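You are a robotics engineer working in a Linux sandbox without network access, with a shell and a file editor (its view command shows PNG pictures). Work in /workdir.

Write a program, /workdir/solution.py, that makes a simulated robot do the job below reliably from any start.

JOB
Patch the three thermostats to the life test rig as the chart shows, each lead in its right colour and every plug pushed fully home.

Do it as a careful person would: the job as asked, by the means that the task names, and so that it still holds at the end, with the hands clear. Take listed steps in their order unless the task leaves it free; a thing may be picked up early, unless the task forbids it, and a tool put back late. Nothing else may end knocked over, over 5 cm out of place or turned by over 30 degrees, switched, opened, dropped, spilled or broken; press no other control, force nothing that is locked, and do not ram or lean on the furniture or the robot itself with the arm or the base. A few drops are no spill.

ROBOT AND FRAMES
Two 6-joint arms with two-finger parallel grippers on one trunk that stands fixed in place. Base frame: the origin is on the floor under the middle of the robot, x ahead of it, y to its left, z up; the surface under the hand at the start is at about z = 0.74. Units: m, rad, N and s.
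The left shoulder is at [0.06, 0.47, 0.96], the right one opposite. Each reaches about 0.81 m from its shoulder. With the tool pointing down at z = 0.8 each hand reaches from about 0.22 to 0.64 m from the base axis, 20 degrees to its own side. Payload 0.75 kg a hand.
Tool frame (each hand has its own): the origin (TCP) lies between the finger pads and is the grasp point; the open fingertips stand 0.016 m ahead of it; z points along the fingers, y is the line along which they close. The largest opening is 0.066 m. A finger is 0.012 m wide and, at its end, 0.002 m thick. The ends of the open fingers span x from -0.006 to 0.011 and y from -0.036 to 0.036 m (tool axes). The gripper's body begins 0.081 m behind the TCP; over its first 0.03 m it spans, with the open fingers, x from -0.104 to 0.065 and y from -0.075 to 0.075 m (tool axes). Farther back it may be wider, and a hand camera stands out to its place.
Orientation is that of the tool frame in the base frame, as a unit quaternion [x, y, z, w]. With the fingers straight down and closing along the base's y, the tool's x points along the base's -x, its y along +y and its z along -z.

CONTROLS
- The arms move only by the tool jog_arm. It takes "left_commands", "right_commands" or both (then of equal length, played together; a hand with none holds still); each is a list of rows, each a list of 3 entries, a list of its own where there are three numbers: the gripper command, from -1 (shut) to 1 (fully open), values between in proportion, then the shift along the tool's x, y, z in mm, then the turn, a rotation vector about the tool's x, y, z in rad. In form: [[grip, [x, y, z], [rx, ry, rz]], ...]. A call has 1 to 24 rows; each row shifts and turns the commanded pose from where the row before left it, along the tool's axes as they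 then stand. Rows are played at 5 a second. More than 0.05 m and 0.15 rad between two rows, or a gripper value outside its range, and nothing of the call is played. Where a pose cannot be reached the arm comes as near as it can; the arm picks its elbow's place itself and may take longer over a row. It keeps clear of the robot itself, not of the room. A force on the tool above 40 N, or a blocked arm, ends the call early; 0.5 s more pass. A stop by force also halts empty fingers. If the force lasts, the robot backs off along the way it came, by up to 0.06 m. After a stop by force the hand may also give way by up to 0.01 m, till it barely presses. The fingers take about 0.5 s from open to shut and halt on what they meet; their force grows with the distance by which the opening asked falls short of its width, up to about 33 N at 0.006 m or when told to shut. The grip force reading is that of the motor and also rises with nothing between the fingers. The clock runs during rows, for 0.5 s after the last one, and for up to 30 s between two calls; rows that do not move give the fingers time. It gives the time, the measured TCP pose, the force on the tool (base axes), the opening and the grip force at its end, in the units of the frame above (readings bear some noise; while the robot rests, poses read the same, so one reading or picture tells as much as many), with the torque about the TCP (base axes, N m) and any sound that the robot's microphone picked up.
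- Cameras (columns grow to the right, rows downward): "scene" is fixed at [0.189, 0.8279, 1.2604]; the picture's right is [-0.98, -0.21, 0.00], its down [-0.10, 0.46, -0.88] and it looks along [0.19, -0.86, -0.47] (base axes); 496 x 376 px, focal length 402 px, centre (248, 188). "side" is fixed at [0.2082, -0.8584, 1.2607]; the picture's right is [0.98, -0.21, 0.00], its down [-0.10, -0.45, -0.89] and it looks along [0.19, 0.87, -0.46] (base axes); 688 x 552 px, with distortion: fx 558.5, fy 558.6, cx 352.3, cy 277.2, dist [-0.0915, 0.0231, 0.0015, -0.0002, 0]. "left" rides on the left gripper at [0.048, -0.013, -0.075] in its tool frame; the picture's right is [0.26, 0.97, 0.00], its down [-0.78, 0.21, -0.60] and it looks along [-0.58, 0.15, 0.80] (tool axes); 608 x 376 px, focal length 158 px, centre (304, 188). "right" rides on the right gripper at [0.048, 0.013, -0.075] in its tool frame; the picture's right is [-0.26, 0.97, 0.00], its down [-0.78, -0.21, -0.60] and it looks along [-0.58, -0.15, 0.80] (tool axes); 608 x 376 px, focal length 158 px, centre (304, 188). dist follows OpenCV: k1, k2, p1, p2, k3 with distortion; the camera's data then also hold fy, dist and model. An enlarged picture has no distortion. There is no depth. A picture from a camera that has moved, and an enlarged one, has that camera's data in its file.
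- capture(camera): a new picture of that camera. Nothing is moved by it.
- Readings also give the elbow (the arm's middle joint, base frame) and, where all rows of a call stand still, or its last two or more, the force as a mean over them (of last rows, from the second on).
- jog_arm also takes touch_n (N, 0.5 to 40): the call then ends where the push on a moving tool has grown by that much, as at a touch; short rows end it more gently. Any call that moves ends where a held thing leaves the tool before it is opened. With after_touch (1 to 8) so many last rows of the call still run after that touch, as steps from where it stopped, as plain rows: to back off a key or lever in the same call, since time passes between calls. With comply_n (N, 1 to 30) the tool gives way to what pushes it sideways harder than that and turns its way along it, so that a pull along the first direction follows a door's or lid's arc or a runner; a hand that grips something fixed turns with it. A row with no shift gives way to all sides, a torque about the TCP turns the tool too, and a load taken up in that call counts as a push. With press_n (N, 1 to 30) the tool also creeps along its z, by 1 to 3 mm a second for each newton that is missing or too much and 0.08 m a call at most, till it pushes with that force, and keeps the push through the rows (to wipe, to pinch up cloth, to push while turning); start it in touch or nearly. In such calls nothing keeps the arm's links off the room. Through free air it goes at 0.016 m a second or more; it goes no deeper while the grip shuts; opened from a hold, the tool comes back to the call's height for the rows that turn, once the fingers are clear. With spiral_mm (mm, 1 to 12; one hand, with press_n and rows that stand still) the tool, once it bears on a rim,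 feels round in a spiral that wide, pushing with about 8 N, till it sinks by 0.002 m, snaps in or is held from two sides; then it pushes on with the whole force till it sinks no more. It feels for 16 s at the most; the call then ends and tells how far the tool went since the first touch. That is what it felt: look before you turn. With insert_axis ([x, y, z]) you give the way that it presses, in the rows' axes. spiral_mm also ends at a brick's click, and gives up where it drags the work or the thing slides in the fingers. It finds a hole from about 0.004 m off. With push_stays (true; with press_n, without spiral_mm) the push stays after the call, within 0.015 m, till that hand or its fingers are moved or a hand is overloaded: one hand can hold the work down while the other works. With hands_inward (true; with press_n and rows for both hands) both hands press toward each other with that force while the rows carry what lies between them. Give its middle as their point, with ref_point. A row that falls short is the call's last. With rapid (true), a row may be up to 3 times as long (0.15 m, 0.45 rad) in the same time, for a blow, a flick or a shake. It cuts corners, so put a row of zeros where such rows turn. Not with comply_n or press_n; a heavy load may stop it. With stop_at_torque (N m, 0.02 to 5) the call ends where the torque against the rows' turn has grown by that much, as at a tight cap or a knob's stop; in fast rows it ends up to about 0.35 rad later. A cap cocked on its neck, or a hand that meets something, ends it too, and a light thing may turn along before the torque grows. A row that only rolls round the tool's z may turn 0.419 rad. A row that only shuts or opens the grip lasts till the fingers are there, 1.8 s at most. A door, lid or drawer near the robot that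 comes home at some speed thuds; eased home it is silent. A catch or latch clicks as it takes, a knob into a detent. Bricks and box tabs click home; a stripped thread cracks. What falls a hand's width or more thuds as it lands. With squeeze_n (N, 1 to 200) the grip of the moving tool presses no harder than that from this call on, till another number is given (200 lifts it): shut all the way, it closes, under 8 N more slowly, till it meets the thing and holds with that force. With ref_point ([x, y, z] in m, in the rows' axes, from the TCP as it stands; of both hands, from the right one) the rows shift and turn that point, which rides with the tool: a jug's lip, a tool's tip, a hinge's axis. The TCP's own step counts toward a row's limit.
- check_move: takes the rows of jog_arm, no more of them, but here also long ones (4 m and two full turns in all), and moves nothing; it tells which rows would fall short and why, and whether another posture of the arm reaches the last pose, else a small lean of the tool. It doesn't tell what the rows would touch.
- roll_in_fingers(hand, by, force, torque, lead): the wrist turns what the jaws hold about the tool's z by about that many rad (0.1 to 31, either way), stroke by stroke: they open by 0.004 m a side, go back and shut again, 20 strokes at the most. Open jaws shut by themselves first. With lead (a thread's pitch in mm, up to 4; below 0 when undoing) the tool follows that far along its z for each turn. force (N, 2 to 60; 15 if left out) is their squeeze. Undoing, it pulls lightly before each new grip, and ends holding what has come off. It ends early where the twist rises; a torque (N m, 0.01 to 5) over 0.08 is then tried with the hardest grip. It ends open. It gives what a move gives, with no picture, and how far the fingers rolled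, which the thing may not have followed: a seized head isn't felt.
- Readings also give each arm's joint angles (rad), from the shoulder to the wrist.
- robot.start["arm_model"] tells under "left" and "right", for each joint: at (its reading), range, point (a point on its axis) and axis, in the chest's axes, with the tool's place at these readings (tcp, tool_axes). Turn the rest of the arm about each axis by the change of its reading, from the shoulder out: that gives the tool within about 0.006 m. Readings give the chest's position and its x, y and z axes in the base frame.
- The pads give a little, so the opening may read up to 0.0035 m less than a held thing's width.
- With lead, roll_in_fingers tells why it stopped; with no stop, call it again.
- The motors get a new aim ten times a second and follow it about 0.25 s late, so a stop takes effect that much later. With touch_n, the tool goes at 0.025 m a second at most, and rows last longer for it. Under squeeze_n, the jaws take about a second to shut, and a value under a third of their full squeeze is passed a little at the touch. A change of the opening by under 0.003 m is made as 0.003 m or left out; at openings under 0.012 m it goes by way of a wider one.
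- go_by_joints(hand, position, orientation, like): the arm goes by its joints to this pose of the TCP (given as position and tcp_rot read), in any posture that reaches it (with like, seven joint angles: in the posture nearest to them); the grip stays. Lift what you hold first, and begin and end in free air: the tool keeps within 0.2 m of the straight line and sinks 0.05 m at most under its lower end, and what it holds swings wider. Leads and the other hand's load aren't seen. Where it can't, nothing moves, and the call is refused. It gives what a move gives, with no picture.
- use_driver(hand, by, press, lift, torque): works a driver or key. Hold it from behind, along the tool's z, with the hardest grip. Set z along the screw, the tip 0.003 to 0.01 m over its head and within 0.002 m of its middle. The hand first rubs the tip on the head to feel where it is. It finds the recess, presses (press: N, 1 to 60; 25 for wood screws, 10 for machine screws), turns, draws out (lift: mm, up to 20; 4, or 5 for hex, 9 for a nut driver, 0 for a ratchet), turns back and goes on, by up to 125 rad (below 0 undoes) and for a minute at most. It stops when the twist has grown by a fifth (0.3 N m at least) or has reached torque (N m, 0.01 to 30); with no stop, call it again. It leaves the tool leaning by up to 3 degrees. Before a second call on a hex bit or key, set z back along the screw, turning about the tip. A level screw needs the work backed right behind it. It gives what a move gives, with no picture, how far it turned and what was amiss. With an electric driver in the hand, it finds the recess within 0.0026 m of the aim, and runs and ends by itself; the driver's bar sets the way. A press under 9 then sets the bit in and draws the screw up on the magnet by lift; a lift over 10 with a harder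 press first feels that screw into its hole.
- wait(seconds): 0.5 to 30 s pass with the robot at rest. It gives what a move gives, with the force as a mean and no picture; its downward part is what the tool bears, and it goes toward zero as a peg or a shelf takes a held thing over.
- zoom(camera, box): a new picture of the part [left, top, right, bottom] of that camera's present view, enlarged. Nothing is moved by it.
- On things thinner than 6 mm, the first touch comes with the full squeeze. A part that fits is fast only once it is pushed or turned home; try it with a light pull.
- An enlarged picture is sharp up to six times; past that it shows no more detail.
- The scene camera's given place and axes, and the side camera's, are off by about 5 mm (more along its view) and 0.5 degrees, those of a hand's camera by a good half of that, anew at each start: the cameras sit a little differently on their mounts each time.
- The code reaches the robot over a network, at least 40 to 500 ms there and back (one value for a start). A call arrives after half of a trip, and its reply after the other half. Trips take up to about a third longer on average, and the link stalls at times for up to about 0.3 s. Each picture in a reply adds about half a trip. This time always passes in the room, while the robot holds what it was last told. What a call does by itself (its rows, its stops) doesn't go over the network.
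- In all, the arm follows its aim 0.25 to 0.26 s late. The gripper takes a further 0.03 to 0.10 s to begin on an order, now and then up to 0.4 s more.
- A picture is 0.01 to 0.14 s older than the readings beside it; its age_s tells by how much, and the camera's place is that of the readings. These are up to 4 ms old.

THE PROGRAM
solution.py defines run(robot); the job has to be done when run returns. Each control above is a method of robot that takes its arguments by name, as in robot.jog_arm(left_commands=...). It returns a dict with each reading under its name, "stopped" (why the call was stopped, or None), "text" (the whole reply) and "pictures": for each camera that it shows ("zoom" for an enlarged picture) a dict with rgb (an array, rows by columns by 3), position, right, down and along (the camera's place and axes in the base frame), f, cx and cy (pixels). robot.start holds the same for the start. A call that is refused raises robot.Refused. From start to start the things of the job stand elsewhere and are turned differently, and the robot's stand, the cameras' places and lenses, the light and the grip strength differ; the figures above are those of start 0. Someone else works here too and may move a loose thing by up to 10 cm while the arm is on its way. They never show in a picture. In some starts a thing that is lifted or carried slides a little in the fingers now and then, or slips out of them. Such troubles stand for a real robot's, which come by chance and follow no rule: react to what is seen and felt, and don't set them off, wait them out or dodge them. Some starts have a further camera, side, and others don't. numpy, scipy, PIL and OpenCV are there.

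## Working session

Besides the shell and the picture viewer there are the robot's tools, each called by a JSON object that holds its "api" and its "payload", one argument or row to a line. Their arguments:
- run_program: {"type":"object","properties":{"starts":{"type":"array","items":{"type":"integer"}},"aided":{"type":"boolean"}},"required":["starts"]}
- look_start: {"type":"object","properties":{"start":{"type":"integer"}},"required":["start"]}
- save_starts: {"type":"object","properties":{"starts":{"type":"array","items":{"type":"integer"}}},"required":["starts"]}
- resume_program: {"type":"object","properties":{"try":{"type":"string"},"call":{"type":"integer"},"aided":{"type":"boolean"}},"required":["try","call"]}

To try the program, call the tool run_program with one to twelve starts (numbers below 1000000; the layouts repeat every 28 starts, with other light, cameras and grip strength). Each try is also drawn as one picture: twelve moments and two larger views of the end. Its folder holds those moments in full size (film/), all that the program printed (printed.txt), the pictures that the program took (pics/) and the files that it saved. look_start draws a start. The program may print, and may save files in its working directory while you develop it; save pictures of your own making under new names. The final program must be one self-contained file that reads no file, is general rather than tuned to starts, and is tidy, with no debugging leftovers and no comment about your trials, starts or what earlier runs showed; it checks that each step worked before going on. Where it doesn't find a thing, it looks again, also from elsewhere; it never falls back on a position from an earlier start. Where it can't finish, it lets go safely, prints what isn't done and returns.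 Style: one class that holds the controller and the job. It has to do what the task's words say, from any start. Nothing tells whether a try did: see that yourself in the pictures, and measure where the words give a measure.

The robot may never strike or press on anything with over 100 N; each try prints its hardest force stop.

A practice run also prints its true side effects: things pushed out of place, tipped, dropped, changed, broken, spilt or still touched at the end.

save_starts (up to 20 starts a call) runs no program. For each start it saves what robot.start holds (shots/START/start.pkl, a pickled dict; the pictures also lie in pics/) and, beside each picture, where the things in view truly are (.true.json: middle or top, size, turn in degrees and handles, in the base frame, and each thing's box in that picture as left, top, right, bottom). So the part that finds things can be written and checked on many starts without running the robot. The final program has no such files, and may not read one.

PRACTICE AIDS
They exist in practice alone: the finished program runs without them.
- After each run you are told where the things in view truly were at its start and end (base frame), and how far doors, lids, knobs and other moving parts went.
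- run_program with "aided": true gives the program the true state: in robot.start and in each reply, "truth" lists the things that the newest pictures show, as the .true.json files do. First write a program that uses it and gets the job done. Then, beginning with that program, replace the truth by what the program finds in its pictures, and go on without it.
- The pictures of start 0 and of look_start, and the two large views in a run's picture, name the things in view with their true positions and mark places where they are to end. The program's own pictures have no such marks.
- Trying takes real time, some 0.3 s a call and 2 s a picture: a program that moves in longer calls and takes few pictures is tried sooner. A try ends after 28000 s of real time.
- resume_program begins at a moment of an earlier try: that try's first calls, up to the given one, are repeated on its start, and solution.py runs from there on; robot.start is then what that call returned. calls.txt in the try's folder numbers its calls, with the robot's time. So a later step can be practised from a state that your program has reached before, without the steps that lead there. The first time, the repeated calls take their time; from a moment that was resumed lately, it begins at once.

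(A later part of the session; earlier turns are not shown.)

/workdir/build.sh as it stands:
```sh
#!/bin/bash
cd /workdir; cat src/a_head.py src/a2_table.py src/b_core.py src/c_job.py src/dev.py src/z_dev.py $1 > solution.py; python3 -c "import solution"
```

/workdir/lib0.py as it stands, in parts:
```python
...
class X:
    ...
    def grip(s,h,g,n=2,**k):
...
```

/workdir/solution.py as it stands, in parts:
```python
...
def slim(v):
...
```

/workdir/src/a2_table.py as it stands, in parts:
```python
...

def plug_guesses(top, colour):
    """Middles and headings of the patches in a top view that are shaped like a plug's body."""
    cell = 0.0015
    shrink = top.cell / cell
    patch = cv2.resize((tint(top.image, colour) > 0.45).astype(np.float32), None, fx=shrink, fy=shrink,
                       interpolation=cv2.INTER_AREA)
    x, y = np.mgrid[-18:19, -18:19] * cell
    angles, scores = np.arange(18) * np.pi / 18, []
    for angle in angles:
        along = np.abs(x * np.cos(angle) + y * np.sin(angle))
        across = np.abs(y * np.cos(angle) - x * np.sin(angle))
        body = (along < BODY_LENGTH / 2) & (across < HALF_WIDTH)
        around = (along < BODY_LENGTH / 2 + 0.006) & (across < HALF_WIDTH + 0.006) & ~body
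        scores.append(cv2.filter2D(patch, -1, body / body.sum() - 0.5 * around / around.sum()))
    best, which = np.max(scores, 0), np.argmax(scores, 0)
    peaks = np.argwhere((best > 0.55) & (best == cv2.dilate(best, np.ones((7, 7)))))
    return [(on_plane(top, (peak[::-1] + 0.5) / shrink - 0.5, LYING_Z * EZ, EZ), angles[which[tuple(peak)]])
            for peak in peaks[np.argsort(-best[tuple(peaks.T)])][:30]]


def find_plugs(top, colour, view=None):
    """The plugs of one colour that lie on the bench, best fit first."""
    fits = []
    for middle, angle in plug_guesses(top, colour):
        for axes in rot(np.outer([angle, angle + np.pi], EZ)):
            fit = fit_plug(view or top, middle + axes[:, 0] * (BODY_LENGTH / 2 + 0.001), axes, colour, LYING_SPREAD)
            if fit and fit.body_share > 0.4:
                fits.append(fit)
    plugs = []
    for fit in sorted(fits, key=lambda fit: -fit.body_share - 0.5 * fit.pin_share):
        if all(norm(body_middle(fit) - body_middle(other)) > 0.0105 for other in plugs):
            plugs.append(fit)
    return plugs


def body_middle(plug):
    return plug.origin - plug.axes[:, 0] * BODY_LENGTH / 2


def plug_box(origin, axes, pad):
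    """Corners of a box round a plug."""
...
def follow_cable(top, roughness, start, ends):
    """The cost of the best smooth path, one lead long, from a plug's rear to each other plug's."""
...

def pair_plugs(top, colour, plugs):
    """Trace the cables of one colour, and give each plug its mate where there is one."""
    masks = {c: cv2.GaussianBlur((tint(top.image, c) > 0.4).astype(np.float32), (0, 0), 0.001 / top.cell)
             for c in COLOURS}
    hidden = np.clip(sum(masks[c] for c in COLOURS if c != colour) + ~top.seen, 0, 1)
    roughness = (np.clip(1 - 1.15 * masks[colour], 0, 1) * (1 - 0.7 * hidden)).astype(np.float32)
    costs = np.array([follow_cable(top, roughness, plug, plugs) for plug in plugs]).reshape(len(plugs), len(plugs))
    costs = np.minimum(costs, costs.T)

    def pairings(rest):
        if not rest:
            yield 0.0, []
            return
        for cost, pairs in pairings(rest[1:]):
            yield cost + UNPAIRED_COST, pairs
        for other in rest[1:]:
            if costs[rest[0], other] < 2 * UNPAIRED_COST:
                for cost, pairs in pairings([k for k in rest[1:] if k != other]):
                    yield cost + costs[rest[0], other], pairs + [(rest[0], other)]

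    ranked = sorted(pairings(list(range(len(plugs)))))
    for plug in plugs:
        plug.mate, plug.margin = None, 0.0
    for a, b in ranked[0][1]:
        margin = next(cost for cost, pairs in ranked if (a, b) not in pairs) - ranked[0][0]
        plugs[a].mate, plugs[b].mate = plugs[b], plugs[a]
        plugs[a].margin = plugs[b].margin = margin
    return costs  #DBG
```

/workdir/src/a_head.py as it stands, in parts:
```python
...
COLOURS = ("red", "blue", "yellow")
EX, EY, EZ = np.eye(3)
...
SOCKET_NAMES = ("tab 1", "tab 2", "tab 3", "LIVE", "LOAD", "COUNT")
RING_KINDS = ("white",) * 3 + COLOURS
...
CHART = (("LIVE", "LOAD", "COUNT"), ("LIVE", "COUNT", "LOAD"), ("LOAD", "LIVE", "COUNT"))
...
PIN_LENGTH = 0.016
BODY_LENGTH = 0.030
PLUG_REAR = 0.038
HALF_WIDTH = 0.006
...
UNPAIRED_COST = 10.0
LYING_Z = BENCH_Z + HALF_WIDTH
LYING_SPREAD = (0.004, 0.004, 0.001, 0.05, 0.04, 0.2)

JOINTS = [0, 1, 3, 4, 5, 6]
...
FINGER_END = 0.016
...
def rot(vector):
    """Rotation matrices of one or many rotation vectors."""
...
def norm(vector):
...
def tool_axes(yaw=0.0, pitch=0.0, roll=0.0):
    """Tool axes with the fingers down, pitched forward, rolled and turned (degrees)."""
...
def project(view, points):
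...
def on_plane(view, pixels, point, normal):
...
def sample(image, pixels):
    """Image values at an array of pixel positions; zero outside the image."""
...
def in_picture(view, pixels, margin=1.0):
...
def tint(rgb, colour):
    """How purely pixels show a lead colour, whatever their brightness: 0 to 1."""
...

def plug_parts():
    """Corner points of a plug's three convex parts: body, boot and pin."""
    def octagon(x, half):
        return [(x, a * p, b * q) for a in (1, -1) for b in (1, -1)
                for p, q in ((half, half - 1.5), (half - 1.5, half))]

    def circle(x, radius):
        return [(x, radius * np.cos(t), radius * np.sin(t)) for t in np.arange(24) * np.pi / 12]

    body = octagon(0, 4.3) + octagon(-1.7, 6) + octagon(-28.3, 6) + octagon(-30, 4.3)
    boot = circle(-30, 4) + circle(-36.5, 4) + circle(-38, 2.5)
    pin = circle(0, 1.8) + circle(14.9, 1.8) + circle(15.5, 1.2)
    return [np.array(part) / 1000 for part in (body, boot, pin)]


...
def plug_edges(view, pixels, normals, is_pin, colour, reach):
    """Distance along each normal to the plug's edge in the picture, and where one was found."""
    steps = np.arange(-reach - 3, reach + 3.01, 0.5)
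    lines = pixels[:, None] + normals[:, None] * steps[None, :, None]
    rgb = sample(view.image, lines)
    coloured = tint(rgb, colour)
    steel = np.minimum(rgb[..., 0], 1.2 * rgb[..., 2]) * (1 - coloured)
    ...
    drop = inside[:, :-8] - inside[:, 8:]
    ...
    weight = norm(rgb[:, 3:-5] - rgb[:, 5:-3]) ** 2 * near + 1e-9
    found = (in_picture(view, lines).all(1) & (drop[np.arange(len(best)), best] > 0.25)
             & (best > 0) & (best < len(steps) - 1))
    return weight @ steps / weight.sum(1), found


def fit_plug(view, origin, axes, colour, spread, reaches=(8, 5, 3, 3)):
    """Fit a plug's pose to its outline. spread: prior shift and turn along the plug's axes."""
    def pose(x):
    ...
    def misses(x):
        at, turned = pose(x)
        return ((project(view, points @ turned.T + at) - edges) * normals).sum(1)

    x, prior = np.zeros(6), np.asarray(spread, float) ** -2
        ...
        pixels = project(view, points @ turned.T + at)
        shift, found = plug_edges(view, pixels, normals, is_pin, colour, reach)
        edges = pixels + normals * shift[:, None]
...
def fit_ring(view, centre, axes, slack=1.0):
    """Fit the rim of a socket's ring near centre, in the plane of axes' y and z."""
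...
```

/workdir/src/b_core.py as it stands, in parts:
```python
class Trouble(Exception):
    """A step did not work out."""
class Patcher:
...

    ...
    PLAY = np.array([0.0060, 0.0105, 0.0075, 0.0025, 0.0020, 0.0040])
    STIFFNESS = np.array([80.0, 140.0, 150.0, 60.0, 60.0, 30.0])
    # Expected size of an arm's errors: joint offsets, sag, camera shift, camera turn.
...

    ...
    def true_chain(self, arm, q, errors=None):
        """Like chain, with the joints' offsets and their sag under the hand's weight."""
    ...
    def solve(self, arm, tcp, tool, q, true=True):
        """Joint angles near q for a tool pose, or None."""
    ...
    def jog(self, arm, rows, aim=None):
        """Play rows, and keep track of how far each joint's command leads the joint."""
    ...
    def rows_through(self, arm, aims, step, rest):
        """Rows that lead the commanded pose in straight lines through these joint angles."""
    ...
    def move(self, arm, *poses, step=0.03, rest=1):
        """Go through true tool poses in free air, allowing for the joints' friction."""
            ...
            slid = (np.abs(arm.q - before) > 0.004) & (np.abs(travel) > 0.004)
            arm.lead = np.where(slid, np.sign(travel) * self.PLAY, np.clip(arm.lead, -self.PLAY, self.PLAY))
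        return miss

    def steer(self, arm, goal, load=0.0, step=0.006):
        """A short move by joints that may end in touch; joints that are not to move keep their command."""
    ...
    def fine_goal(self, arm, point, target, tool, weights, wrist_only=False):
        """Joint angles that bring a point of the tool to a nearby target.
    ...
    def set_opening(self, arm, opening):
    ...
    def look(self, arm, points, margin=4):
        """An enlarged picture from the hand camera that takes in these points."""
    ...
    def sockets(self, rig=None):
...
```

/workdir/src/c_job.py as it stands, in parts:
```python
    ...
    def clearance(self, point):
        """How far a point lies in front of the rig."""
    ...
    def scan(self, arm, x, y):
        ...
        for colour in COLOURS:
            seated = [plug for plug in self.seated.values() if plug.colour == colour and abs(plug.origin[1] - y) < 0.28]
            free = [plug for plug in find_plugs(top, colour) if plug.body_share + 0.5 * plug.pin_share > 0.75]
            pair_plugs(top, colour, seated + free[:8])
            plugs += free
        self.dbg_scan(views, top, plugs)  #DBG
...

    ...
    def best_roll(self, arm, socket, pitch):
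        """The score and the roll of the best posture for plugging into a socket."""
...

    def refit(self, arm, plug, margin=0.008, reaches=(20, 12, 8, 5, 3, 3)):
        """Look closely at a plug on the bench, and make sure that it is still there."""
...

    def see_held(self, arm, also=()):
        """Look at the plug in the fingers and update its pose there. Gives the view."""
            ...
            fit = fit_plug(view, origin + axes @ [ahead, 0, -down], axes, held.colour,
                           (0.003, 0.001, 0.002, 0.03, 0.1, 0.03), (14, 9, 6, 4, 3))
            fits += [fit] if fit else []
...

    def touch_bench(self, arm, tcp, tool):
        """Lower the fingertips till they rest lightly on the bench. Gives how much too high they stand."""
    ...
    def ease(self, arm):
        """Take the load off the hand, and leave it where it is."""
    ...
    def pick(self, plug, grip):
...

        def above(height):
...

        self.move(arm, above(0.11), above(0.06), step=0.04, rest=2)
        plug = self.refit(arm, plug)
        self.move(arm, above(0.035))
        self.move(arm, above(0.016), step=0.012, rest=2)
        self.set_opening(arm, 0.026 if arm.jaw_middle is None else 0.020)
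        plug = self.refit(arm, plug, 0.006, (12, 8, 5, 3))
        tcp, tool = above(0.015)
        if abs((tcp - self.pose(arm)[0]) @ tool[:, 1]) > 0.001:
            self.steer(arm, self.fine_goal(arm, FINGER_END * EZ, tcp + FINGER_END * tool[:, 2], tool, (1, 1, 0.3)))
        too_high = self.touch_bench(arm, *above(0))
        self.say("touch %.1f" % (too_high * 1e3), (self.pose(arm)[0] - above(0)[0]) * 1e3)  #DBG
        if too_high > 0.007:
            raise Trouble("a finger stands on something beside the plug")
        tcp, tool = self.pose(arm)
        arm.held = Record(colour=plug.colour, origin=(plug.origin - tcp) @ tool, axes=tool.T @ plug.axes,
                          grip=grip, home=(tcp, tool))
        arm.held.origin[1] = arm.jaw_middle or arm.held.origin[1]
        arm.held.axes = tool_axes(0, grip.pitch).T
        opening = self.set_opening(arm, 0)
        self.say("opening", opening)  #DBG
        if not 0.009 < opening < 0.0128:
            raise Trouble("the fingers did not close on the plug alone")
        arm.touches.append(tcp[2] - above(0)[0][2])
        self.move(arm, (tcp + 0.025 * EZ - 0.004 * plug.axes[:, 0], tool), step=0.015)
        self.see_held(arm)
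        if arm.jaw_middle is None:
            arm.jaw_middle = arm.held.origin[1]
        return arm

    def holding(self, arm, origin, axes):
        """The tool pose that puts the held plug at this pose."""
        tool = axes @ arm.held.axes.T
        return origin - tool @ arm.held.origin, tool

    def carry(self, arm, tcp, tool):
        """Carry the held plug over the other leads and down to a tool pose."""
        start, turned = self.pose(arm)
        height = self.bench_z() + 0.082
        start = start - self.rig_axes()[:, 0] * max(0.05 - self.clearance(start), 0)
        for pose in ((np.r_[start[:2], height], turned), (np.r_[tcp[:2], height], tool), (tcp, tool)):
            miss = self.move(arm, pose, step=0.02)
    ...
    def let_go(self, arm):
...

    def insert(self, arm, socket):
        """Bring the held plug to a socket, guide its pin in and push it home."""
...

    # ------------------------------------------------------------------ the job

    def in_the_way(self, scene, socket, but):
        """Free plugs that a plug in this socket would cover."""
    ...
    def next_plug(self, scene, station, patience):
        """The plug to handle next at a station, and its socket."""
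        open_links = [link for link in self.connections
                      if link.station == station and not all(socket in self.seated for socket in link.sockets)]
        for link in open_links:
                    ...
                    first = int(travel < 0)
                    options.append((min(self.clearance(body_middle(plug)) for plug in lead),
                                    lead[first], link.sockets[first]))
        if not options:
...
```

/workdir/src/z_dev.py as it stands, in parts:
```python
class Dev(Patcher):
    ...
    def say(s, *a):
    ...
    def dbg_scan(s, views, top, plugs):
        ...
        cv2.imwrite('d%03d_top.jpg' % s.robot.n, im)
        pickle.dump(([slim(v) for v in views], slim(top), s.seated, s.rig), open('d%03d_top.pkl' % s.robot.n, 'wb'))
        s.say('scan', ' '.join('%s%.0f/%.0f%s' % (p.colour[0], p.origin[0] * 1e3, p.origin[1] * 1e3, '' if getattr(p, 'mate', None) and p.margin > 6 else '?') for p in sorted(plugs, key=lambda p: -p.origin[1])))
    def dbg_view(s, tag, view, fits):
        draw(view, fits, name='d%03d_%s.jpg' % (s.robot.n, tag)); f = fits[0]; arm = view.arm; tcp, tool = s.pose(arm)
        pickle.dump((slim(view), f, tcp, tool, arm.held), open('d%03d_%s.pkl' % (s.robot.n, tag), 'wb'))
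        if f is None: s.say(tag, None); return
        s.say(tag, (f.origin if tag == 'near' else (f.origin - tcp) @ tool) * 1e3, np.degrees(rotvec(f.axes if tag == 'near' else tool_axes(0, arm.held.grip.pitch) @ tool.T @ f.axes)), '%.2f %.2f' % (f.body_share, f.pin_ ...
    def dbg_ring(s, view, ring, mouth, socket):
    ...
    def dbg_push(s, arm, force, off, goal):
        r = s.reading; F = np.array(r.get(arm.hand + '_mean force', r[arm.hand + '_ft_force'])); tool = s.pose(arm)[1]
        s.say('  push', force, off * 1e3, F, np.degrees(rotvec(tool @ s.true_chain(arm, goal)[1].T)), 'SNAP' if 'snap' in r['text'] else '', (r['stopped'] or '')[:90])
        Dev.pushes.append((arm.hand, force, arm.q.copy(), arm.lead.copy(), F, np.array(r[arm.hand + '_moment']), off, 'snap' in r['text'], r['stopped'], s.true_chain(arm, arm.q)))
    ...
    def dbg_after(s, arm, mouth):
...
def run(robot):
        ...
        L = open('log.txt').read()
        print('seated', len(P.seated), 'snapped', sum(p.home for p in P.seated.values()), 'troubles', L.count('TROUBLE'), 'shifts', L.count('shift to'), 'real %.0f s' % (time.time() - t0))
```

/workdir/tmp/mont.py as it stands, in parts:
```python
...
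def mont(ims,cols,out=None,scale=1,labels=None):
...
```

```bash
cd /workdir && cp -r src tmp/src_v1 && python3 - <<'E'
import re
def sub(path, old, new):
    s=open(path).read(); assert s.count(old)==1,(path,old[:60],s.count(old)); open(path,'w').write(s.replace(old,new))
A='src/a_head.py'; T='src/a2_table.py'; B='src/b_core.py'; C='src/c_job.py'
sub(A,'''def plug_parts():''','''def other_tint(rgb, colour):
    """How purely pixels show any lead colour but this one."""
    return np.max([tint(rgb, other) for other in COLOURS if other != colour], 0)


def plug_parts():''')
sub(A,'''    """Distance along each normal to the plug's edge in the picture, and where one was found."""''','''    """Distance along each normal to the plug's edge, where one was found, and where another lead hides it."""''')
sub(A,'''    found = (in_picture(view, lines).all(1) & (drop[np.arange(len(best)), best] > 0.25)
             & (best > 0) & (best < len(steps) - 1))
    return weight @ steps / weight.sum(1), found''','''    hidden = other_tint(rgb[np.arange(len(best)), best + 8], colour) > 0.55
    found = (in_picture(view, lines).all(1) & (drop[np.arange(len(best)), best] > 0.25)
             & (best > 0) & (best < len(steps) - 1) & ~hidden)
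    return weight @ steps / weight.sum(1), found, hidden''')
sub(A,'''shift, found = plug_edges(''','''shift, found, hidden = plug_edges(''')
sub(A,'''    at, turned = pose(x)
    return Record(colour=colour, origin=at, axes=turned, socket=None, body_share=close[~is_pin].mean(),
                  pin_share=close[is_pin].mean() if is_pin.any() else 0.0)''','''    body_share, pin_share = (close[part].sum() / max(part.sum() - 0.6 * hidden[part].sum(), 1)
                             for part in (~is_pin, is_pin))
    at, turned = pose(x)
    return Record(colour=colour, origin=at, axes=turned, socket=None, mate=None, body_share=body_share,
                  pin_share=pin_share, score=body_share + 0.5 * pin_share)''')
sub(A,'LYING_SPREAD = (0.004, 0.004, 0.001, 0.05, 0.04, 0.2)','LYING_SPREAD = (0.004, 0.004, 0.001, 0.05, 0.04, 0.2)\nSURE_SCORE = 0.8')

s=open(T).read()
a=s.index('def plug_guesses'); b=s.index('def body_middle')
s=s[:a]+'''def plug_guesses(top, colour):
    """Middles and headings of the patches in a top view that are shaped like a plug's body."""
    cell = 0.0015
    shrink = top.cell / cell
    own, other = (cv2.resize((mask > 0.45).astype(np.float32), None, fx=shrink, fy=shrink, interpolation=cv2.INTER_AREA)
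                  for mask in (tint(top.image, colour), other_tint(top.image, colour)))
    x, y = np.mgrid[-18:19, -18:19] * cell
    angles, scores = np.arange(18) * np.pi / 18, []
    for angle in angles:
        along = np.abs(x * np.cos(angle) + y * np.sin(angle))
        across = np.abs(y * np.cos(angle) - x * np.sin(angle))
        body = (along < BODY_LENGTH / 2) & (across < HALF_WIDTH)
        around = (along < BODY_LENGTH / 2 + 0.006) & (across < HALF_WIDTH + 0.006) & ~body
        filled, covered = (cv2.filter2D(mask, -1, body / body.sum()) for mask in (own, other))
        scores.append(filled + 0.7 * np.minimum(covered, filled) - 0.5 * cv2.filter2D(own, -1, around / around.sum()))
    best, which = np.max(scores, 0), np.argmax(scores, 0)
    peaks = np.argwhere((best > 0.55) & (best == cv2.dilate(best, np.ones((7, 7)))))
    return [(on_plane(top, (peak[::-1] + 0.5) / shrink - 0.5, LYING_Z * EZ, EZ), angles[which[tuple(peak)]])
            for peak in peaks[np.argsort(-best[tuple(peaks.T)])][:30]]


def find_plugs(top, colour):
    """The sure and the doubtful plugs of one colour that lie on the bench, best fit first."""
    fits = []
    for middle, angle in plug_guesses(top, colour):
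        for axes in rot(np.outer([angle, angle + np.pi], EZ)):
            fit = fit_plug(top, middle + axes[:, 0] * (BODY_LENGTH / 2 + 0.001), axes, colour, LYING_SPREAD)
            if fit and fit.body_share > 0.3:
                fits.append(fit)
    sure, doubtful = [], []
    for fit in sorted(fits, key=lambda fit: -fit.score):
        if all(norm(body_middle(fit) - body_middle(other)) > 0.0105 for other in sure):
            (sure if fit.score > SURE_SCORE and fit.pin_share > 0.2 else doubtful).append(fit)
    return sure[:7], doubtful[:16]


'''+s[b:]
a=s.index('def pair_plugs')
s=s[:a]+'''def pair_plugs(top, colour, plugs, doubtful):
    """Trace the cables of one colour, and give each plug its mate. Gives the doubtful plugs that are mates."""
    masks = {c: cv2.GaussianBlur((tint(top.image, c) > 0.4).astype(np.float32), (0, 0), 0.001 / top.cell)
             for c in COLOURS}
    hidden = np.clip(sum(masks[c] for c in COLOURS if c != colour) + ~top.seen, 0, 1)
    roughness = (np.clip(1 - 1.15 * masks[colour], 0, 1) * (1 - 0.7 * hidden)).astype(np.float32)
    count, ends = len(plugs), plugs + doubtful
    costs = np.array([follow_cable(top, roughness, plug, ends) for plug in plugs]).reshape(count, len(ends))
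    costs[:, :count] = np.minimum(costs[:, :count], costs[:, :count].T)
    costs[:, count:] += [UNPAIRED_COST * (0.2 + SURE_SCORE - plug.score) for plug in doubtful]

    def pairings(rest):
        if not rest:
            yield 0.0, []
            return
        for cost, pairs in pairings(rest[1:]):
            yield cost + UNPAIRED_COST, pairs
        for other in rest[1:] + list(count + np.argsort(costs[rest[0], count:])[:1]):
            if costs[rest[0], other] < 2.6 * UNPAIRED_COST:
                extra = costs[rest[0], other] - UNPAIRED_COST * (1.0 if other >= count else 0.6)
                for cost, pairs in pairings([k for k in rest[1:] if k != other]):
                    if all(other != taken for _, taken in pairs):
                        yield cost + extra, pairs + [(rest[0], other)]

    ranked = sorted(pairings(list(range(count))))
    for plug in plugs:
        plug.mate, plug.margin = None, 0.0
    for a, b in ranked[0][1]:
        margin = next(cost for cost, pairs in ranked if (a, b) not in pairs) - ranked[0][0]
        ends[a].mate, ends[b].mate = ends[b], ends[a]
        ends[a].margin = ends[b].margin = margin
        ends[a].cost = ends[b].cost = costs[a, b]  #DBG
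    return [plug for plug in doubtful if plug.mate]


def loop_of(first, second, outward):
    """Points along the cable of a lead that is plugged into two sockets, as seen from above."""
    t = np.linspace(0, 1, 30)[:, None]
    reach = 0.175 - 0.22 * norm(first - second)
    return (first + (second - first) * (3 * t ** 2 - 2 * t ** 3) + outward * (PLUG_REAR + 3 * reach * t * (1 - t)))[:, :2]
'''
open(T,'w').write(s)

sub(B,'STIFFNESS = np.array([80.0, 140.0, 150.0, 60.0, 60.0, 30.0])','STIFFNESS = np.array([80.0, 160.0, 160.0, 75.0, 75.0, 30.0])')
sub(B,'''            arm.lead = np.where(slid, np.sign(travel) * self.PLAY, np.clip(arm.lead, -self.PLAY, self.PLAY))''','''            usual = np.where(slid, np.sign(travel) * self.PLAY, np.clip(arm.lead, -self.PLAY, self.PLAY))
            arm.lead += (0.7 if np.abs(arm.q - before).max() > 0.1 else 0.3) * (usual - arm.lead)''')

sub(C,'''            free = [plug for plug in find_plugs(top, colour) if plug.body_share + 0.5 * plug.pin_share > 0.75]
            pair_plugs(top, colour, seated + free[:8])
            plugs += free''','''            sure, doubtful = find_plugs(top, colour)
            plugs += sure + pair_plugs(top, colour, seated + sure, doubtful)''')
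sub(C,'''        plugs = []
        for colour in COLOURS:''','''        plugs = []
        for plug in self.seated.values():
            plug.mate = None
        for colour in COLOURS:''')
s=open(C).read()
a=s.index('    def refit('); b=s.index('    def see_held')
s=s[:a]+'''    def refit(self, arm, plug, margin, least_share):
        """Look closely at a plug on the bench, and make sure that it is still there."""
        view = self.look(arm, plug_box(plug.origin, plug.axes, margin))
        fits = []
        for shift in ((0, 0, 0), (0.005, 0, 0), (-0.005, 0, 0), (0, 0.003, 0), (0, -0.003, 0)):
            fit = fit_plug(view, plug.origin + plug.axes @ shift, plug.axes, plug.colour,
                           (0.004, 0.004, 0.002, 0.2, 0.06, 0.15), (18, 12, 8, 5, 3, 3))
            fits += [fit] if fit else []
            if fit and fit.body_share > 0.7:
                break
        fit = max(fits, key=lambda fit: fit.body_share, default=None)
        self.dbg_view("near", view, [fit])  #DBG
        if not fit or fit.body_share < least_share or norm(fit.origin - plug.origin) > 0.012:
            raise Trouble("the plug is not where it was")
        return fit

'''+s[b:]
s=s.replace('''(0.003, 0.001, 0.002, 0.03, 0.1, 0.03), (14, 9, 6, 4, 3))''','''(0.003, 0.001, 0.002, 0.1, 0.1, 0.03), (14, 9, 6, 4, 3))''')
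a=s.index('        self.move(arm, above(0.11)'); b=s.index('    def carry(')
s=s[:a]+'''        self.move(arm, above(0.11), above(0.06), step=0.04, rest=2)
        plug = self.refit(arm, plug, 0.008, 0.25)
        roll = (np.arctan2(plug.axes[2, 1], plug.axes[2, 2]) + np.pi / 4) % (np.pi / 2) - np.pi / 4
        width = 2 * HALF_WIDTH * (np.cos(roll) + abs(np.sin(roll)))
        self.move(arm, above(0.035))
        self.move(arm, above(width + (np.median(arm.touches) + 0.0015 if arm.touches else 0.003)), step=0.012, rest=2)
        self.set_opening(arm, width + (0.013 if arm.jaw_middle is None else 0.008))
        plug = self.refit(arm, plug, 0.006, 0.4)
        tcp, tool = above(width + 0.002)
        if abs((tcp - self.pose(arm)[0]) @ tool[:, 1]) > 0.0012:
            self.steer(arm, self.fine_goal(arm, FINGER_END * EZ, tcp + FINGER_END * tool[:, 2], tool, (1, 1, 0.3)))
        too_high = self.touch_bench(arm, *above(0))
        self.say("touch %.1f" % (too_high * 1e3), (self.pose(arm)[0] - above(0)[0]) * 1e3)  #DBG
        if too_high > 0.0065:
            raise Trouble("a finger stands on something beside the plug")
        tcp, tool = self.pose(arm)
        arm.held = held = Record(colour=plug.colour, origin=(plug.origin - tcp) @ tool,
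                                 axes=tool_axes(0, grip.pitch).T, grip=grip, home=(tcp, tool))
        held.origin[1] = arm.jaw_middle or held.origin[1]
        opening = self.set_opening(arm, 0)
        self.say("opening", opening, "roll %.0f" % np.degrees(roll))  #DBG
        if not 0.009 < opening < min(width + 0.001, 0.0168):
            raise Trouble("the fingers did not close on the plug alone")
        if opening > 0.0122:
            held.axes = held.axes @ rot(np.sign(roll) * max(abs(roll), 0.3) * EX)
        arm.touches.append(tcp[2] - above(0)[0][2])
        self.move(arm, (tcp + 0.025 * EZ - 0.004 * plug.axes[:, 0], tool), step=0.015)
        view = self.see_held(arm)
        if arm.jaw_middle is None:
            arm.jaw_middle = held.origin[1]
        tcp, tool = self.pose(arm)
        spine = held.origin + np.outer(np.linspace(0.002, -0.022, 25), held.axes[:, 0]) - HALF_WIDTH * EZ
        riding = (other_tint(sample(view.image, project(view, tcp + spine @ tool.T)[None]), held.colour) > 0.55).sum()
        self.say("riding", riding)  #DBG
        if riding > 2:
            raise Trouble("another cable lies on the plug")
        return arm

    def holding(self, arm, origin, axes):
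        """The tool pose that puts the held plug's origin here, its pin along axes' x and the jaws along y."""
        pin = arm.held.axes[:, 0]
        up = np.cross(pin, EY) / norm(np.cross(pin, EY))
        tool = axes @ np.array([pin, np.cross(up, pin), up])
        return origin - tool @ arm.held.origin, tool

'''+s[b:]
a=s.index('    def insert('); b=s.index('    # ------------------------------------------------------------------ the job')
s=s[:a]+'''    def pin_offset(self, arm, mouth):
        """Where the held plug's tip is, seen from a socket's mouth: depth, to the left, upward."""
        tcp, tool = self.pose(arm)
        return (tcp + tool @ (arm.held.origin + PIN_LENGTH * arm.held.axes[:, 0]) - mouth) @ self.rig_axes()

    def press(self, arm, mouth, axes, depth, force):
        """Aim the pin at a depth, and lead each joint by as much as makes a straight push of this force."""
        inward = axes[:, 0]
        goal = self.solve(arm, *self.holding(arm, mouth + (depth - PIN_LENGTH) * inward, axes), arm.q)
        if goal is None:
            raise Trouble("the socket is out of reach")
        joint_axes, points = self.true_chain(arm, goal)[2:]
        levers = np.cross(joint_axes, mouth - points)
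        travel = np.linalg.solve(np.hstack([levers, joint_axes]).T, np.r_[inward, 0, 0, 0])
        aim = goal + np.tanh(travel / 0.3) * self.PLAY + force * levers @ inward / self.STIFFNESS
        reading = self.jog(arm, self.rows_through(arm, [aim], 0.045 if force else 0.004, rest=1), aim)
        self.dbg_push(arm, force, self.pin_offset(arm, mouth), goal)  #DBG
        return reading

    def push_home(self, arm, mouth, axes):
        """Push the pin in, step by step and harder wherever it sticks. Tells whether it snapped home."""
        depth, force, snapped = self.pin_offset(arm, mouth)[0], 3.0, False
        for _ in range(18):
            reading = self.press(arm, mouth, axes, min(depth + 0.003, PIN_LENGTH + 0.0015), force)
            gain = self.pin_offset(arm, mouth)[0] - depth
            depth += gain
            if snapped:
                break
            snapped = "snap" in reading["text"]
            if not snapped and gain < 0.0015:
                if depth < 0.0009 or (depth < 0.0045 and force > 11) or force > 29:
                    break
                force += 3 if depth < 0.0045 else 4
        self.ease(arm)
        return snapped

    def insert(self, arm, socket):
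        """Bring the held plug to a socket, guide its pin in and push it home."""
        held, rig_axes, mouth = arm.held, self.rig_axes(), self.sockets()[socket]
        pitch = np.degrees(np.arcsin(held.axes[2, 0]))
        axes = rig_axes @ rot(np.radians(self.best_roll(arm, socket, pitch)[1]) * EX)

        def before(point, gap):
            return self.holding(arm, point - (gap + PIN_LENGTH) * rig_axes[:, 0], axes)

        self.carry(arm, *before(mouth, 0.028))
        for across in ((0, 0), (0, 0), (0, 0.0007), (0.0007, 0), (-0.0007, 0), (0, -0.0007)):
            self.move(arm, before(mouth, 0.017), step=0.01, rest=2)
            view = self.see_held(arm, [mouth + rig_axes @ [0, y, z] for y in (-0.012, 0.012) for z in (-0.012, 0.012)])
            ring = fit_ring(view, mouth, rig_axes, slack=0.05)
            self.dbg_ring(view, ring, mouth, socket)  #DBG
            if ring and ring.share > 0.35 and ring.kind == RING_KINDS[socket % 6]:
                mouth = ring.centre
            target = mouth + rig_axes[:, 1:] @ across
            self.move(arm, before(target, 0.003), step=0.008, rest=2)
            self.say("  gap", self.pin_offset(arm, target) * 1e3)  #DBG
            self.press(arm, target, axes, 0.002, 0)
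            if self.push_home(arm, target, axes):
                break
            if self.pin_offset(arm, mouth)[0] > 0.008:
                self.say("NOT HOME")  #DBG
                break
            self.say("MISS")  #DBG
            self.move(arm, before(mouth, 0.012), step=0.008)
            self.move(arm, before(mouth, 0.028), step=0.02)
        else:
            raise Trouble("the pin does not find the socket")
        self.dbg_after(arm, mouth)  #DBG
        self.let_go(arm)
        self.seated[socket] = Record(colour=held.colour, origin=mouth, axes=axes, socket=socket, mate=None)

'''+s[b:]
s=s.replace('''                    options.append((min(self.clearance(body_middle(plug)) for plug in lead),
                                    lead[first], link.sockets[first]))''','''                    loop = loop_of(*self.sockets()[list(link.sockets)], -self.rig_axes()[:, 0])
                    covered = sum(norm(loop - body_middle(plug)[:2]).min() < 0.016
                                  for plug in scene.plugs if all(plug is not end for end in lead))
                    options.append((min(self.clearance(body_middle(plug)) for plug in lead) + 0.1 * covered,
                                    lead[first], link.sockets[first]))''')
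open(C,'w').write(s)
Z='src/z_dev.py'
sub(Z,"""'snapped', sum(p.home for p in P.seated.values()), 'troubles',""","""'not home', L.count('NOT HOME'), 'miss', L.count('MISS'), 'troubles',""")
sub(Z,"""'' if getattr(p, 'mate', None) and p.margin > 6 else '?')""","""('' if p.mate and p.margin > 6 else '?') + ('' if p.score > SURE_SCORE and p.pin_share > .2 else '~'))""")
sub(Z,"""pickle.dump((slim(view), f, tcp, tool, arm.held), open('d%03d_%s.pkl' % (s.robot.n, tag), 'wb'))""","""if f is None or f.body_share < .55: pickle.dump((slim(view), f, tcp, tool, arm.held), open('d%03d_%s.pkl' % (s.robot.n, tag), 'wb'))""")
sub(Z,"""pickle.dump(([slim(v) for v in views], slim(top), s.seated, s.rig),""","""pickle.dump((slim(top), s.seated, s.rig),""")
sub(Z,"""force, off * 1e3, F, np.degrees""","""force, off * 1e3, F, r[arm.hand + '_moment'], np.degrees""")
E
./build.sh && cat > tmp/tp.py <<'E'
import pickle,sys,time,glob,numpy as np
sys.path.insert(0,'/workdir')
from solution import *
for f in sys.argv[1:]:
    d=pickle.load(open(f,'rb')); top,seated,rig=d[-3:]; top.image=top.image.astype(np.float32); out=[]
    y=top.origin[1]
    for c in COLOURS:
        s=[p for p in seated.values() if p.colour==c and abs(p.origin[1]-y)<0.28]
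        sure,dbt=find_plugs(top,c); w=pair_plugs(top,c,s+sure,dbt)
        for p in sure+w: out.append((-p.origin[1],'%s%.0f/%.0f(%.2f %.2f)%s%s'%(c[0],p.origin[0]*1e3,p.origin[1]*1e3,p.body_share,p.pin_share,'~' if any(p is x for x in w) else '', ' c%.0f m%.0f'%(p.cost,p.margin) if p.mate else ' ALONE')))
    print(f.split('/')[-1][:4],' | '.join(o[1] for o in sorted(out)))
E
python3 tmp/tp.py runs/012_start8/d{341,404,463,628,746,770}_top.pkl runs/012_start0/d{106,792,808,1229}_top.pkl
```

```text
d341 r469/72(0.95 1.00) c2 m24 | r467/34(0.98 1.00) c2 m24 | b474/-11(0.95 1.00) c2 m24 | b475/-50(0.97 1.00) c2 m24 | b509/-105(0.97 1.00) c13 m7 | b439/-162(0.43 0.59)~ c13 m7 | y529/-216(0.82 1.00) c2 m19 | y519/-254(0.87 1.00) c2 m19 | r528/-334(1.00 1.00) c1 m25
d404 r470/72(0.95 1.00) c2 m24 | r467/34(0.95 1.00) c2 m24 | b474/-11(0.95 1.00) c2 m24 | b475/-50(0.97 1.00) c2 m24 | b509/-105(0.97 1.00) c8 m18 | r500/-144(0.50 0.71) ALONE | r515/-144(0.42 1.00) ALONE | b514/-145(0.65 0.96) c8 m18 | y519/-254(0.85 1.00) c3 m23 | y427/-300(0.97 1.00) c3 m23
d463 r469/71(0.98 1.00) c2 m24 | r466/34(0.95 1.00) c2 m24 | b473/-11(0.97 1.00) c2 m24 | b474/-50(0.97 1.00) c2 m24 | b508/-106(0.97 1.00) c23 m3 | r512/-146(0.55 0.67) ALONE | b477/-147(0.58 0.68) c23 m3 | y432/-302(0.90 1.00) c4 m18
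d628 y433/234(0.92 1.00) c2 m14 | y436/196(0.92 1.00) c2 m14 | r467/31(0.97 1.00) ALONE | b509/-108(0.98 1.00) c4 m20 | b513/-148(0.97 1.00) c4 m20
d746 y558/113(0.46 0.00)~ c7 m1 | r468/71(0.36 0.50)~ c11 m9 | r467/30(0.97 1.00) c11 m9 | y572/-55(0.43 0.00)~ c8 m1 | b509/-109(0.95 1.00) c4 m20 | b513/-148(0.96 1.00) c4 m20 | y414/-230(0.35 0.31)~ c16 m4
d770 r469/69(0.36 1.00) c6 m20 | r467/30(0.95 1.00) c6 m20 | b509/-109(0.98 1.00) c4 m22 | b513/-148(0.95 1.00) c4 m22
d106 r483/383(0.97 1.00) c2 m24 | r469/347(0.97 1.00) c2 m24 | b419/274(0.95 1.00) c2 m24 | b404/241(0.95 1.00) c2 m24 | y490/232(0.82 1.00) c2 m16 | y441/196(0.35 1.00) c2 m13 | y480/109(0.71 1.00) c2 m13 | r475/5(0.98 1.00) c2 m24 | r460/-30(0.98 1.00) c2 m24
d792 r460/-25(0.60 1.00) ALONE | b426/-64(0.95 1.00) c2 m24 | b505/-101(0.95 0.85) c6 m20 | b423/-102(0.95 1.00) c2 m24 | b495/-139(0.98 1.00) c6 m20 | y501/-241(0.74 1.00) c2 m20 | y495/-280(0.68 1.00) c2 m20 | r500/-361(0.63 1.00) c2 m24 | r512/-367(0.72 0.46) c2 m24
d808 r475/10(0.98 1.00) c13 m13 | r460/-26(0.95 1.00) c13 m13 | b426/-65(0.97 1.00) c2 m24 | b505/-102(0.98 0.92) c6 m20 | b423/-103(0.93 1.00) c2 m24 | b494/-139(0.97 1.00) c6 m20 | y501/-243(0.45 1.00) c2 m19 | y495/-280(0.54 1.00) c2 m19 | r484/-355(0.71 1.00) c2 m20 | r501/-360(0.73 1.00) c2 m20
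d122 y431/142(0.82 1.00) c3 m19 | b423/-105(0.97 1.00) ALONE
```

```bash
cd /workdir && cat > tmp/crop.py <<'E'
import pickle,sys,time,glob,numpy as np
sys.path.insert(0,'/workdir'); sys.path.insert(0,'/workdir/tmp')
from solution import *
from mont import mont
ims=[]
for f,x,y in (('012_start8/d341',.5,-.13),('012_start8/d463',.5,-.13),('012_start8/d628',.455,.05),('012_start0/d106',.44,.2),('012_start0/d808',.485,-.26),('012_start0/d792',.485,-.36)):
    top=pickle.load(open(f'runs/{f}_top.pkl','rb'))[-3]
    u=project(top,np.array([x,y,LYING_Z])).round().astype(int)
    c=top.image[max(u[1]-55,0):u[1]+45,u[0]-50:u[0]+50]
    ims.append(np.ascontiguousarray(c[...,::-1]))
mont(ims,3,'tmp/m.png',4.2)
E
python3 tmp/crop.py
```

```text
(no output)
```

View /workdir/tmp/m.png

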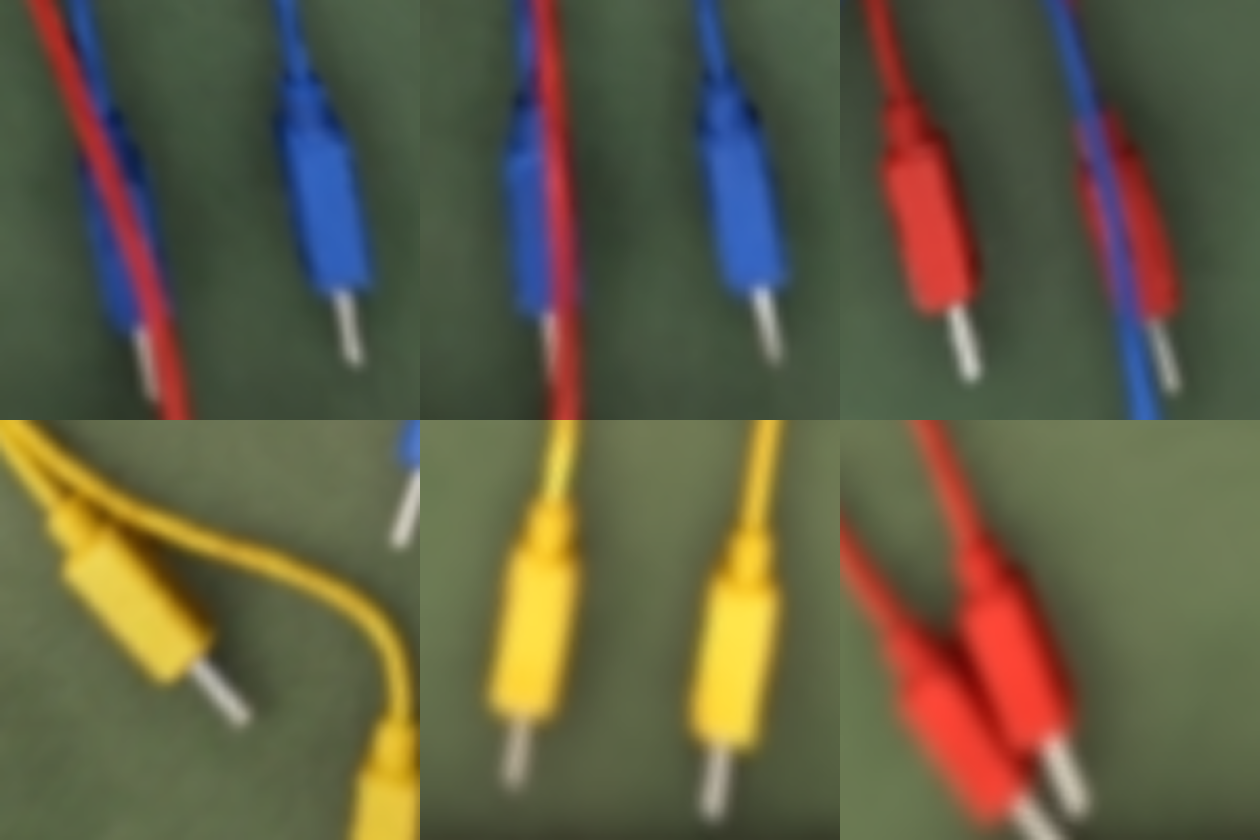

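```bash
cd /workdir && python3 - <<'E'
T='src/a2_table.py'
s=open(T).read()
a=s.index('def plug_guesses'); b=s.index('def body_middle')
s=s[:a]+'''def plug_guesses(top, own, other):
    """Middles and headings of the patches in a top view that are shaped like a plug's body."""
    cell = 0.0015
    shrink = top.cell / cell
    own, other = (cv2.resize(mask, None, fx=shrink, fy=shrink, interpolation=cv2.INTER_AREA) for mask in (own, other))
    x, y = np.mgrid[-18:19, -18:19] * cell
    angles, scores = np.arange(18) * np.pi / 18, []
    for angle in angles:
        along = np.abs(x * np.cos(angle) + y * np.sin(angle))
        across = np.abs(y * np.cos(angle) - x * np.sin(angle))
        body = (along < BODY_LENGTH / 2) & (across < HALF_WIDTH)
        around = (along < BODY_LENGTH / 2 + 0.006) & (across < HALF_WIDTH + 0.006) & ~body
        filled, covered = (cv2.filter2D(mask, -1, body / body.sum()) for mask in (own, other))
        scores.append(filled + np.minimum(0.6 * covered, filled) - 0.5 * cv2.filter2D(own, -1, around / around.sum()))
    best, which = np.max(scores, 0), np.argmax(scores, 0)
    peaks = np.argwhere((best > 0.5) & (best == cv2.dilate(best, np.ones((7, 7)))))
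    return [(on_plane(top, (peak[::-1] + 0.5) / shrink - 0.5, LYING_Z * EZ, EZ), angles[which[tuple(peak)]])
            for peak in peaks[np.argsort(-best[tuple(peaks.T)])][:40]]


def match_plug(top, maps, middle, angle):
    """The best match of a plug's shape near a guess, by what shows on its body, on its pin and round it."""
    lean = np.abs((middle - top.origin) @ rot(angle * EZ))[:2] / (top.origin[2] - LYING_Z)
    length, width = np.array([BODY_LENGTH / 2, HALF_WIDTH]) + HALF_WIDTH * lean * 0.8
    body = [(x, y) for x in np.linspace(-1, 1, 9) * (length - 0.0015) for y in np.linspace(-1, 1, 5) * (width - 0.0015)]
    boot = [(-0.021, y) for y in (-0.002, 0.002)]
    pin = [(x, 0) for x in np.linspace(length + 0.003, 0.028, 5)]
    rim = ([(x, side * (width + 0.003)) for x in np.linspace(-0.012, 0.012, 5) for side in (1, -1)]
           + [(x, side * 0.0045) for x in (length + 0.003, length + 0.006) for side in (1, -1)]
           + [(-length - 0.005, side * (width + 0.001)) for side in (1, -1)])
    places = complex(*middle[:2]) + np.exp(1j * angle) * np.add.outer(np.arange(-8, 9), 1j * np.arange(-4, 5)).ravel() / 1000
    turns = np.exp(1j * (angle + np.radians(np.arange(-16, 17, 4))))
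    values = []
    for points, image in zip((body + boot, pin, rim), maps):
        spots = (places[:, None, None] + turns[:, None] * (np.array(points) @ [1, 1j])).reshape(-1, len(points))
        values.append(sample(image, project(top, np.stack([spots.real, spots.imag, 0 * spots.real + LYING_Z], -1))).mean(1))
    scores = values[0] + 0.4 * values[1] - 0.6 * values[2]
    place, turn = divmod(scores.argmax(), len(turns))
    axes = rot(np.angle(turns[turn]) * EZ)
    return Record(origin=np.array([places[place].real, places[place].imag, LYING_Z]) + axes[:, 0] * BODY_LENGTH / 2,
                  axes=axes, score=scores.max() / 1.4, socket=None, mate=None)


def find_plugs(top, colour):
    """The sure and the doubtful plugs of one colour that lie on the bench, best match first."""
    own, other = (np.clip((mask - 0.25) / 0.35, 0, 1) for mask in (tint(top.image, colour), other_tint(top.image, colour)))
    grey = top.image.min(2)
    bench = cv2.medianBlur(grey.astype(np.uint8), 21) + 8.0
    steel = np.clip((grey / bench - 1.1) / 0.5, 0, 1).astype(np.float32)
    maps = (np.minimum(2 * own + 1.4 * other, 2) - 1, np.maximum(2 * steel, np.maximum(own, other)) - 1, own)
    matches = [match_plug(top, maps, middle, angle + turn)
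               for middle, angle in plug_guesses(top, own, other) for turn in (0, np.pi)]
    sure, doubtful = [], []
    for plug in sorted(matches, key=lambda plug: -plug.score):
        plug.colour = colour
        if plug.score > 0 and all(norm(body_middle(plug) - body_middle(other)) > 0.0105 for other in sure):
            (sure if plug.score > SURE_SCORE else doubtful).append(plug)
    return sure[:7], doubtful[:12]


'''+s[b:]
s=s.replace("[UNPAIRED_COST * (0.2 + SURE_SCORE - plug.score) for plug in doubtful]","[2 * UNPAIRED_COST * (SURE_SCORE - plug.score) for plug in doubtful]")
open(T,'w').write(s)
A='src/a_head.py'; s=open(A).read()
s=s.replace('LYING_SPREAD = (0.004, 0.004, 0.001, 0.05, 0.04, 0.2)\nSURE_SCORE = 0.8','SURE_SCORE = 0.65')
s=s.replace('''    body_share, pin_share = (close[part].sum() / max(part.sum() - 0.6 * hidden[part].sum(), 1)
                             for part in (~is_pin, is_pin))
''','').replace('''socket=None, mate=None, body_share=body_share,
                  pin_share=pin_share, score=body_share + 0.5 * pin_share)''','''
                  share=close[~is_pin].sum() / max((~is_pin).sum() - 0.6 * hidden[~is_pin].sum(), 1))''').replace('axes=turned, \n','axes=turned,\n')
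open(A,'w').write(s)
C='src/c_job.py'; s=open(C).read()
s=s.replace('body_share','share')
s=s.replace('''            seated = [plug for plug in self.seated.values() if plug.colour == colour and abs(plug.origin[1] - y) < 0.28]''','''            seated = [self.seated[socket] for link in self.open_links() for socket in link.sockets
                      if socket in self.seated and link.colour == colour]''')
s=s.replace('''    def in_the_way(''','''    def open_links(self):
        return [link for link in self.connections if not all(socket in self.seated for socket in link.sockets)]

    def in_the_way(''')
s=s.replace('''        open_links = [link for link in self.connections
                      if link.station == station and not all(socket in self.seated for socket in link.sockets)]''','''        open_links = [link for link in self.open_links() if link.station == station]''')
open(C,'w').write(s)
Z='src/z_dev.py'; s=open(Z).read()
s=s.replace("'%.2f %.2f' % (f.body_share, f.pin_share)","'%.2f' % f.share").replace('f.body_share','f.share').replace("p.score > SURE_SCORE and p.pin_share > .2","p.score > SURE_SCORE")
open(Z,'w').write(s)
E
./build.sh && cat > tmp/tp.py <<'E'
import pickle,sys,time,glob,numpy as np
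sys.path.insert(0,'/workdir')
from solution import *
P=[(6*st+t,6*st+SOCKET_NAMES.index(n)) for st,ts in enumerate(CHART) for t,n in enumerate(ts)]
for f in sys.argv[1:]:
    d=pickle.load(open(f,'rb')); top,seated,rig=d[-3:]; top.image=top.image.astype(np.float32); out=[]
    y=top.origin[1]; t=time.process_time()
    for c in COLOURS:
        s=[seated[k] for l in P if sum(k in seated for k in l)==1 for k in l if k in seated and seated[k].colour==c]
        sure,dbt=find_plugs(top,c); w=pair_plugs(top,c,s+sure,dbt)
        for p in sure+w: out.append((-p.origin[1],'%s%.0f/%.0f(%.2f)%s%s'%(c[0],p.origin[0]*1e3,p.origin[1]*1e3,p.score,'~' if any(p is x for x in w) else '', ' c%.0f m%.0f'%(p.cost,p.margin) if p.mate else ' ALONE')))
        rest=[p.score for p in dbt if not p.mate]
        if rest and rest[0]>.45: out.append((9,'[%s %.2f]'%(c[0],rest[0])))
    print(f.split('/')[-1][:4],' | '.join(o[1] for o in sorted(out)),'%.1fs'%(time.process_time()-t))
E
python3 tmp/tp.py runs/012_start8/d{341,366,404,463,628,746,770}_top.pkl runs/012_start0/d{106,792,808,1229}_top.pkl
```

```text
d341 r467/71(0.85) c2 m24 | r464/33(0.87) c2 m24 | b473/-11(0.90) c2 m24 | b474/-49(0.92) c2 m24 | b507/-106(0.96) c20 m0 | b473/-154(0.14)~ c20 m0 | y528/-216(0.96) c2 m20 | y519/-254(0.96) c2 m20 | r528/-334(0.89) c2 m15 1.8s
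d366 r467/70(0.84) c2 m24 | r464/33(0.87) c2 m24 | b473/-11(0.90) c2 m24 | b474/-50(0.91) c2 m24 | b507/-105(0.94) c11 m9 | b511/-145(0.52)~ c11 m9 | y517/-253(0.96) c5 m20 | y424/-298(0.93) c5 m20 | r518/-319(0.91) c2 m15 1.8s
d404 r467/71(0.86) c2 m24 | r465/34(0.88) c2 m24 | b473/-11(0.90) c2 m24 | b475/-49(0.92) c2 m24 | b508/-106(0.95) c8 m18 | b512/-145(0.75) c8 m18 | y517/-254(0.96) c3 m21 | y426/-300(0.94) c3 m21 | [r 0.48] 1.7s
d463 r468/71(0.88) c2 m24 | r466/34(0.92) c2 m24 | b472/-11(0.93) c2 m24 | b475/-49(0.93) c2 m24 | b508/-106(0.98) c9 m11 | b511/-146(0.57)~ c9 m11 | y431/-302(0.96) c4 m10 | [y 0.49] 1.5s
d628 y432/234(0.94) c2 m24 | y435/196(0.96) c2 m24 | r469/69(0.37)~ c12 m8 | r466/30(0.96) c12 m8 | b508/-109(0.90) c4 m22 | b510/-147(0.82) c4 m22 | [y 0.45] 1.7s
d746 r468/69(0.50)~ c8 m12 | r466/30(0.96) c8 m12 | b508/-109(0.91) c4 m22 | b513/-149(0.80) c4 m22 | [b 0.48] | [y 0.51] 1.5s
d770 r469/69(0.63)~ c5 m15 | r466/29(0.93) c5 m15 | b508/-109(0.91) c4 m22 | b511/-148(0.84) c4 m22 | [b 0.45] | [r 0.48] | [y 0.61] 1.5s
d106 r481/383(0.92) c2 m24 | r468/347(0.93) c2 m24 | b418/275(0.93) c2 m24 | b402/242(0.95) c2 m24 | y489/232(0.93) c8 m1 | y440/196(0.86) c2 m4 | y424/189(0.48)~ c7 m1 | y535/146(0.35)~ c8 m1 | y480/109(0.90) c2 m4 | r473/6(0.88) c2 m24 | r457/-29(0.84) c2 m24 1.6s
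d792 r458/-25(0.93) ALONE | b426/-64(0.87) c2 m24 | b503/-101(0.83) c6 m20 | b421/-101(0.87) c2 m24 | b493/-137(0.86) c6 m20 | y500/-241(0.93) c2 m21 | y495/-279(0.93) c2 m21 | r499/-361(0.81) c2 m24 | r511/-367(0.83) c2 m24 | [r 0.46] 1.6s
d808 r474/9(0.94) c13 m13 | r459/-25(0.93) c13 m13 | b425/-65(0.87) c2 m24 | b503/-102(0.85) c6 m20 | b422/-102(0.86) c2 m24 | b492/-139(0.86) c6 m20 | y498/-243(0.92) c2 m21 | y494/-280(0.89) c2 m21 | r484/-355(0.86) c2 m24 | r500/-360(0.84) c2 m24 1.7s
d122 y431/142(0.94) c3 m13 | b421/-106(0.87) ALONE | [y 0.49] 1.3s
```

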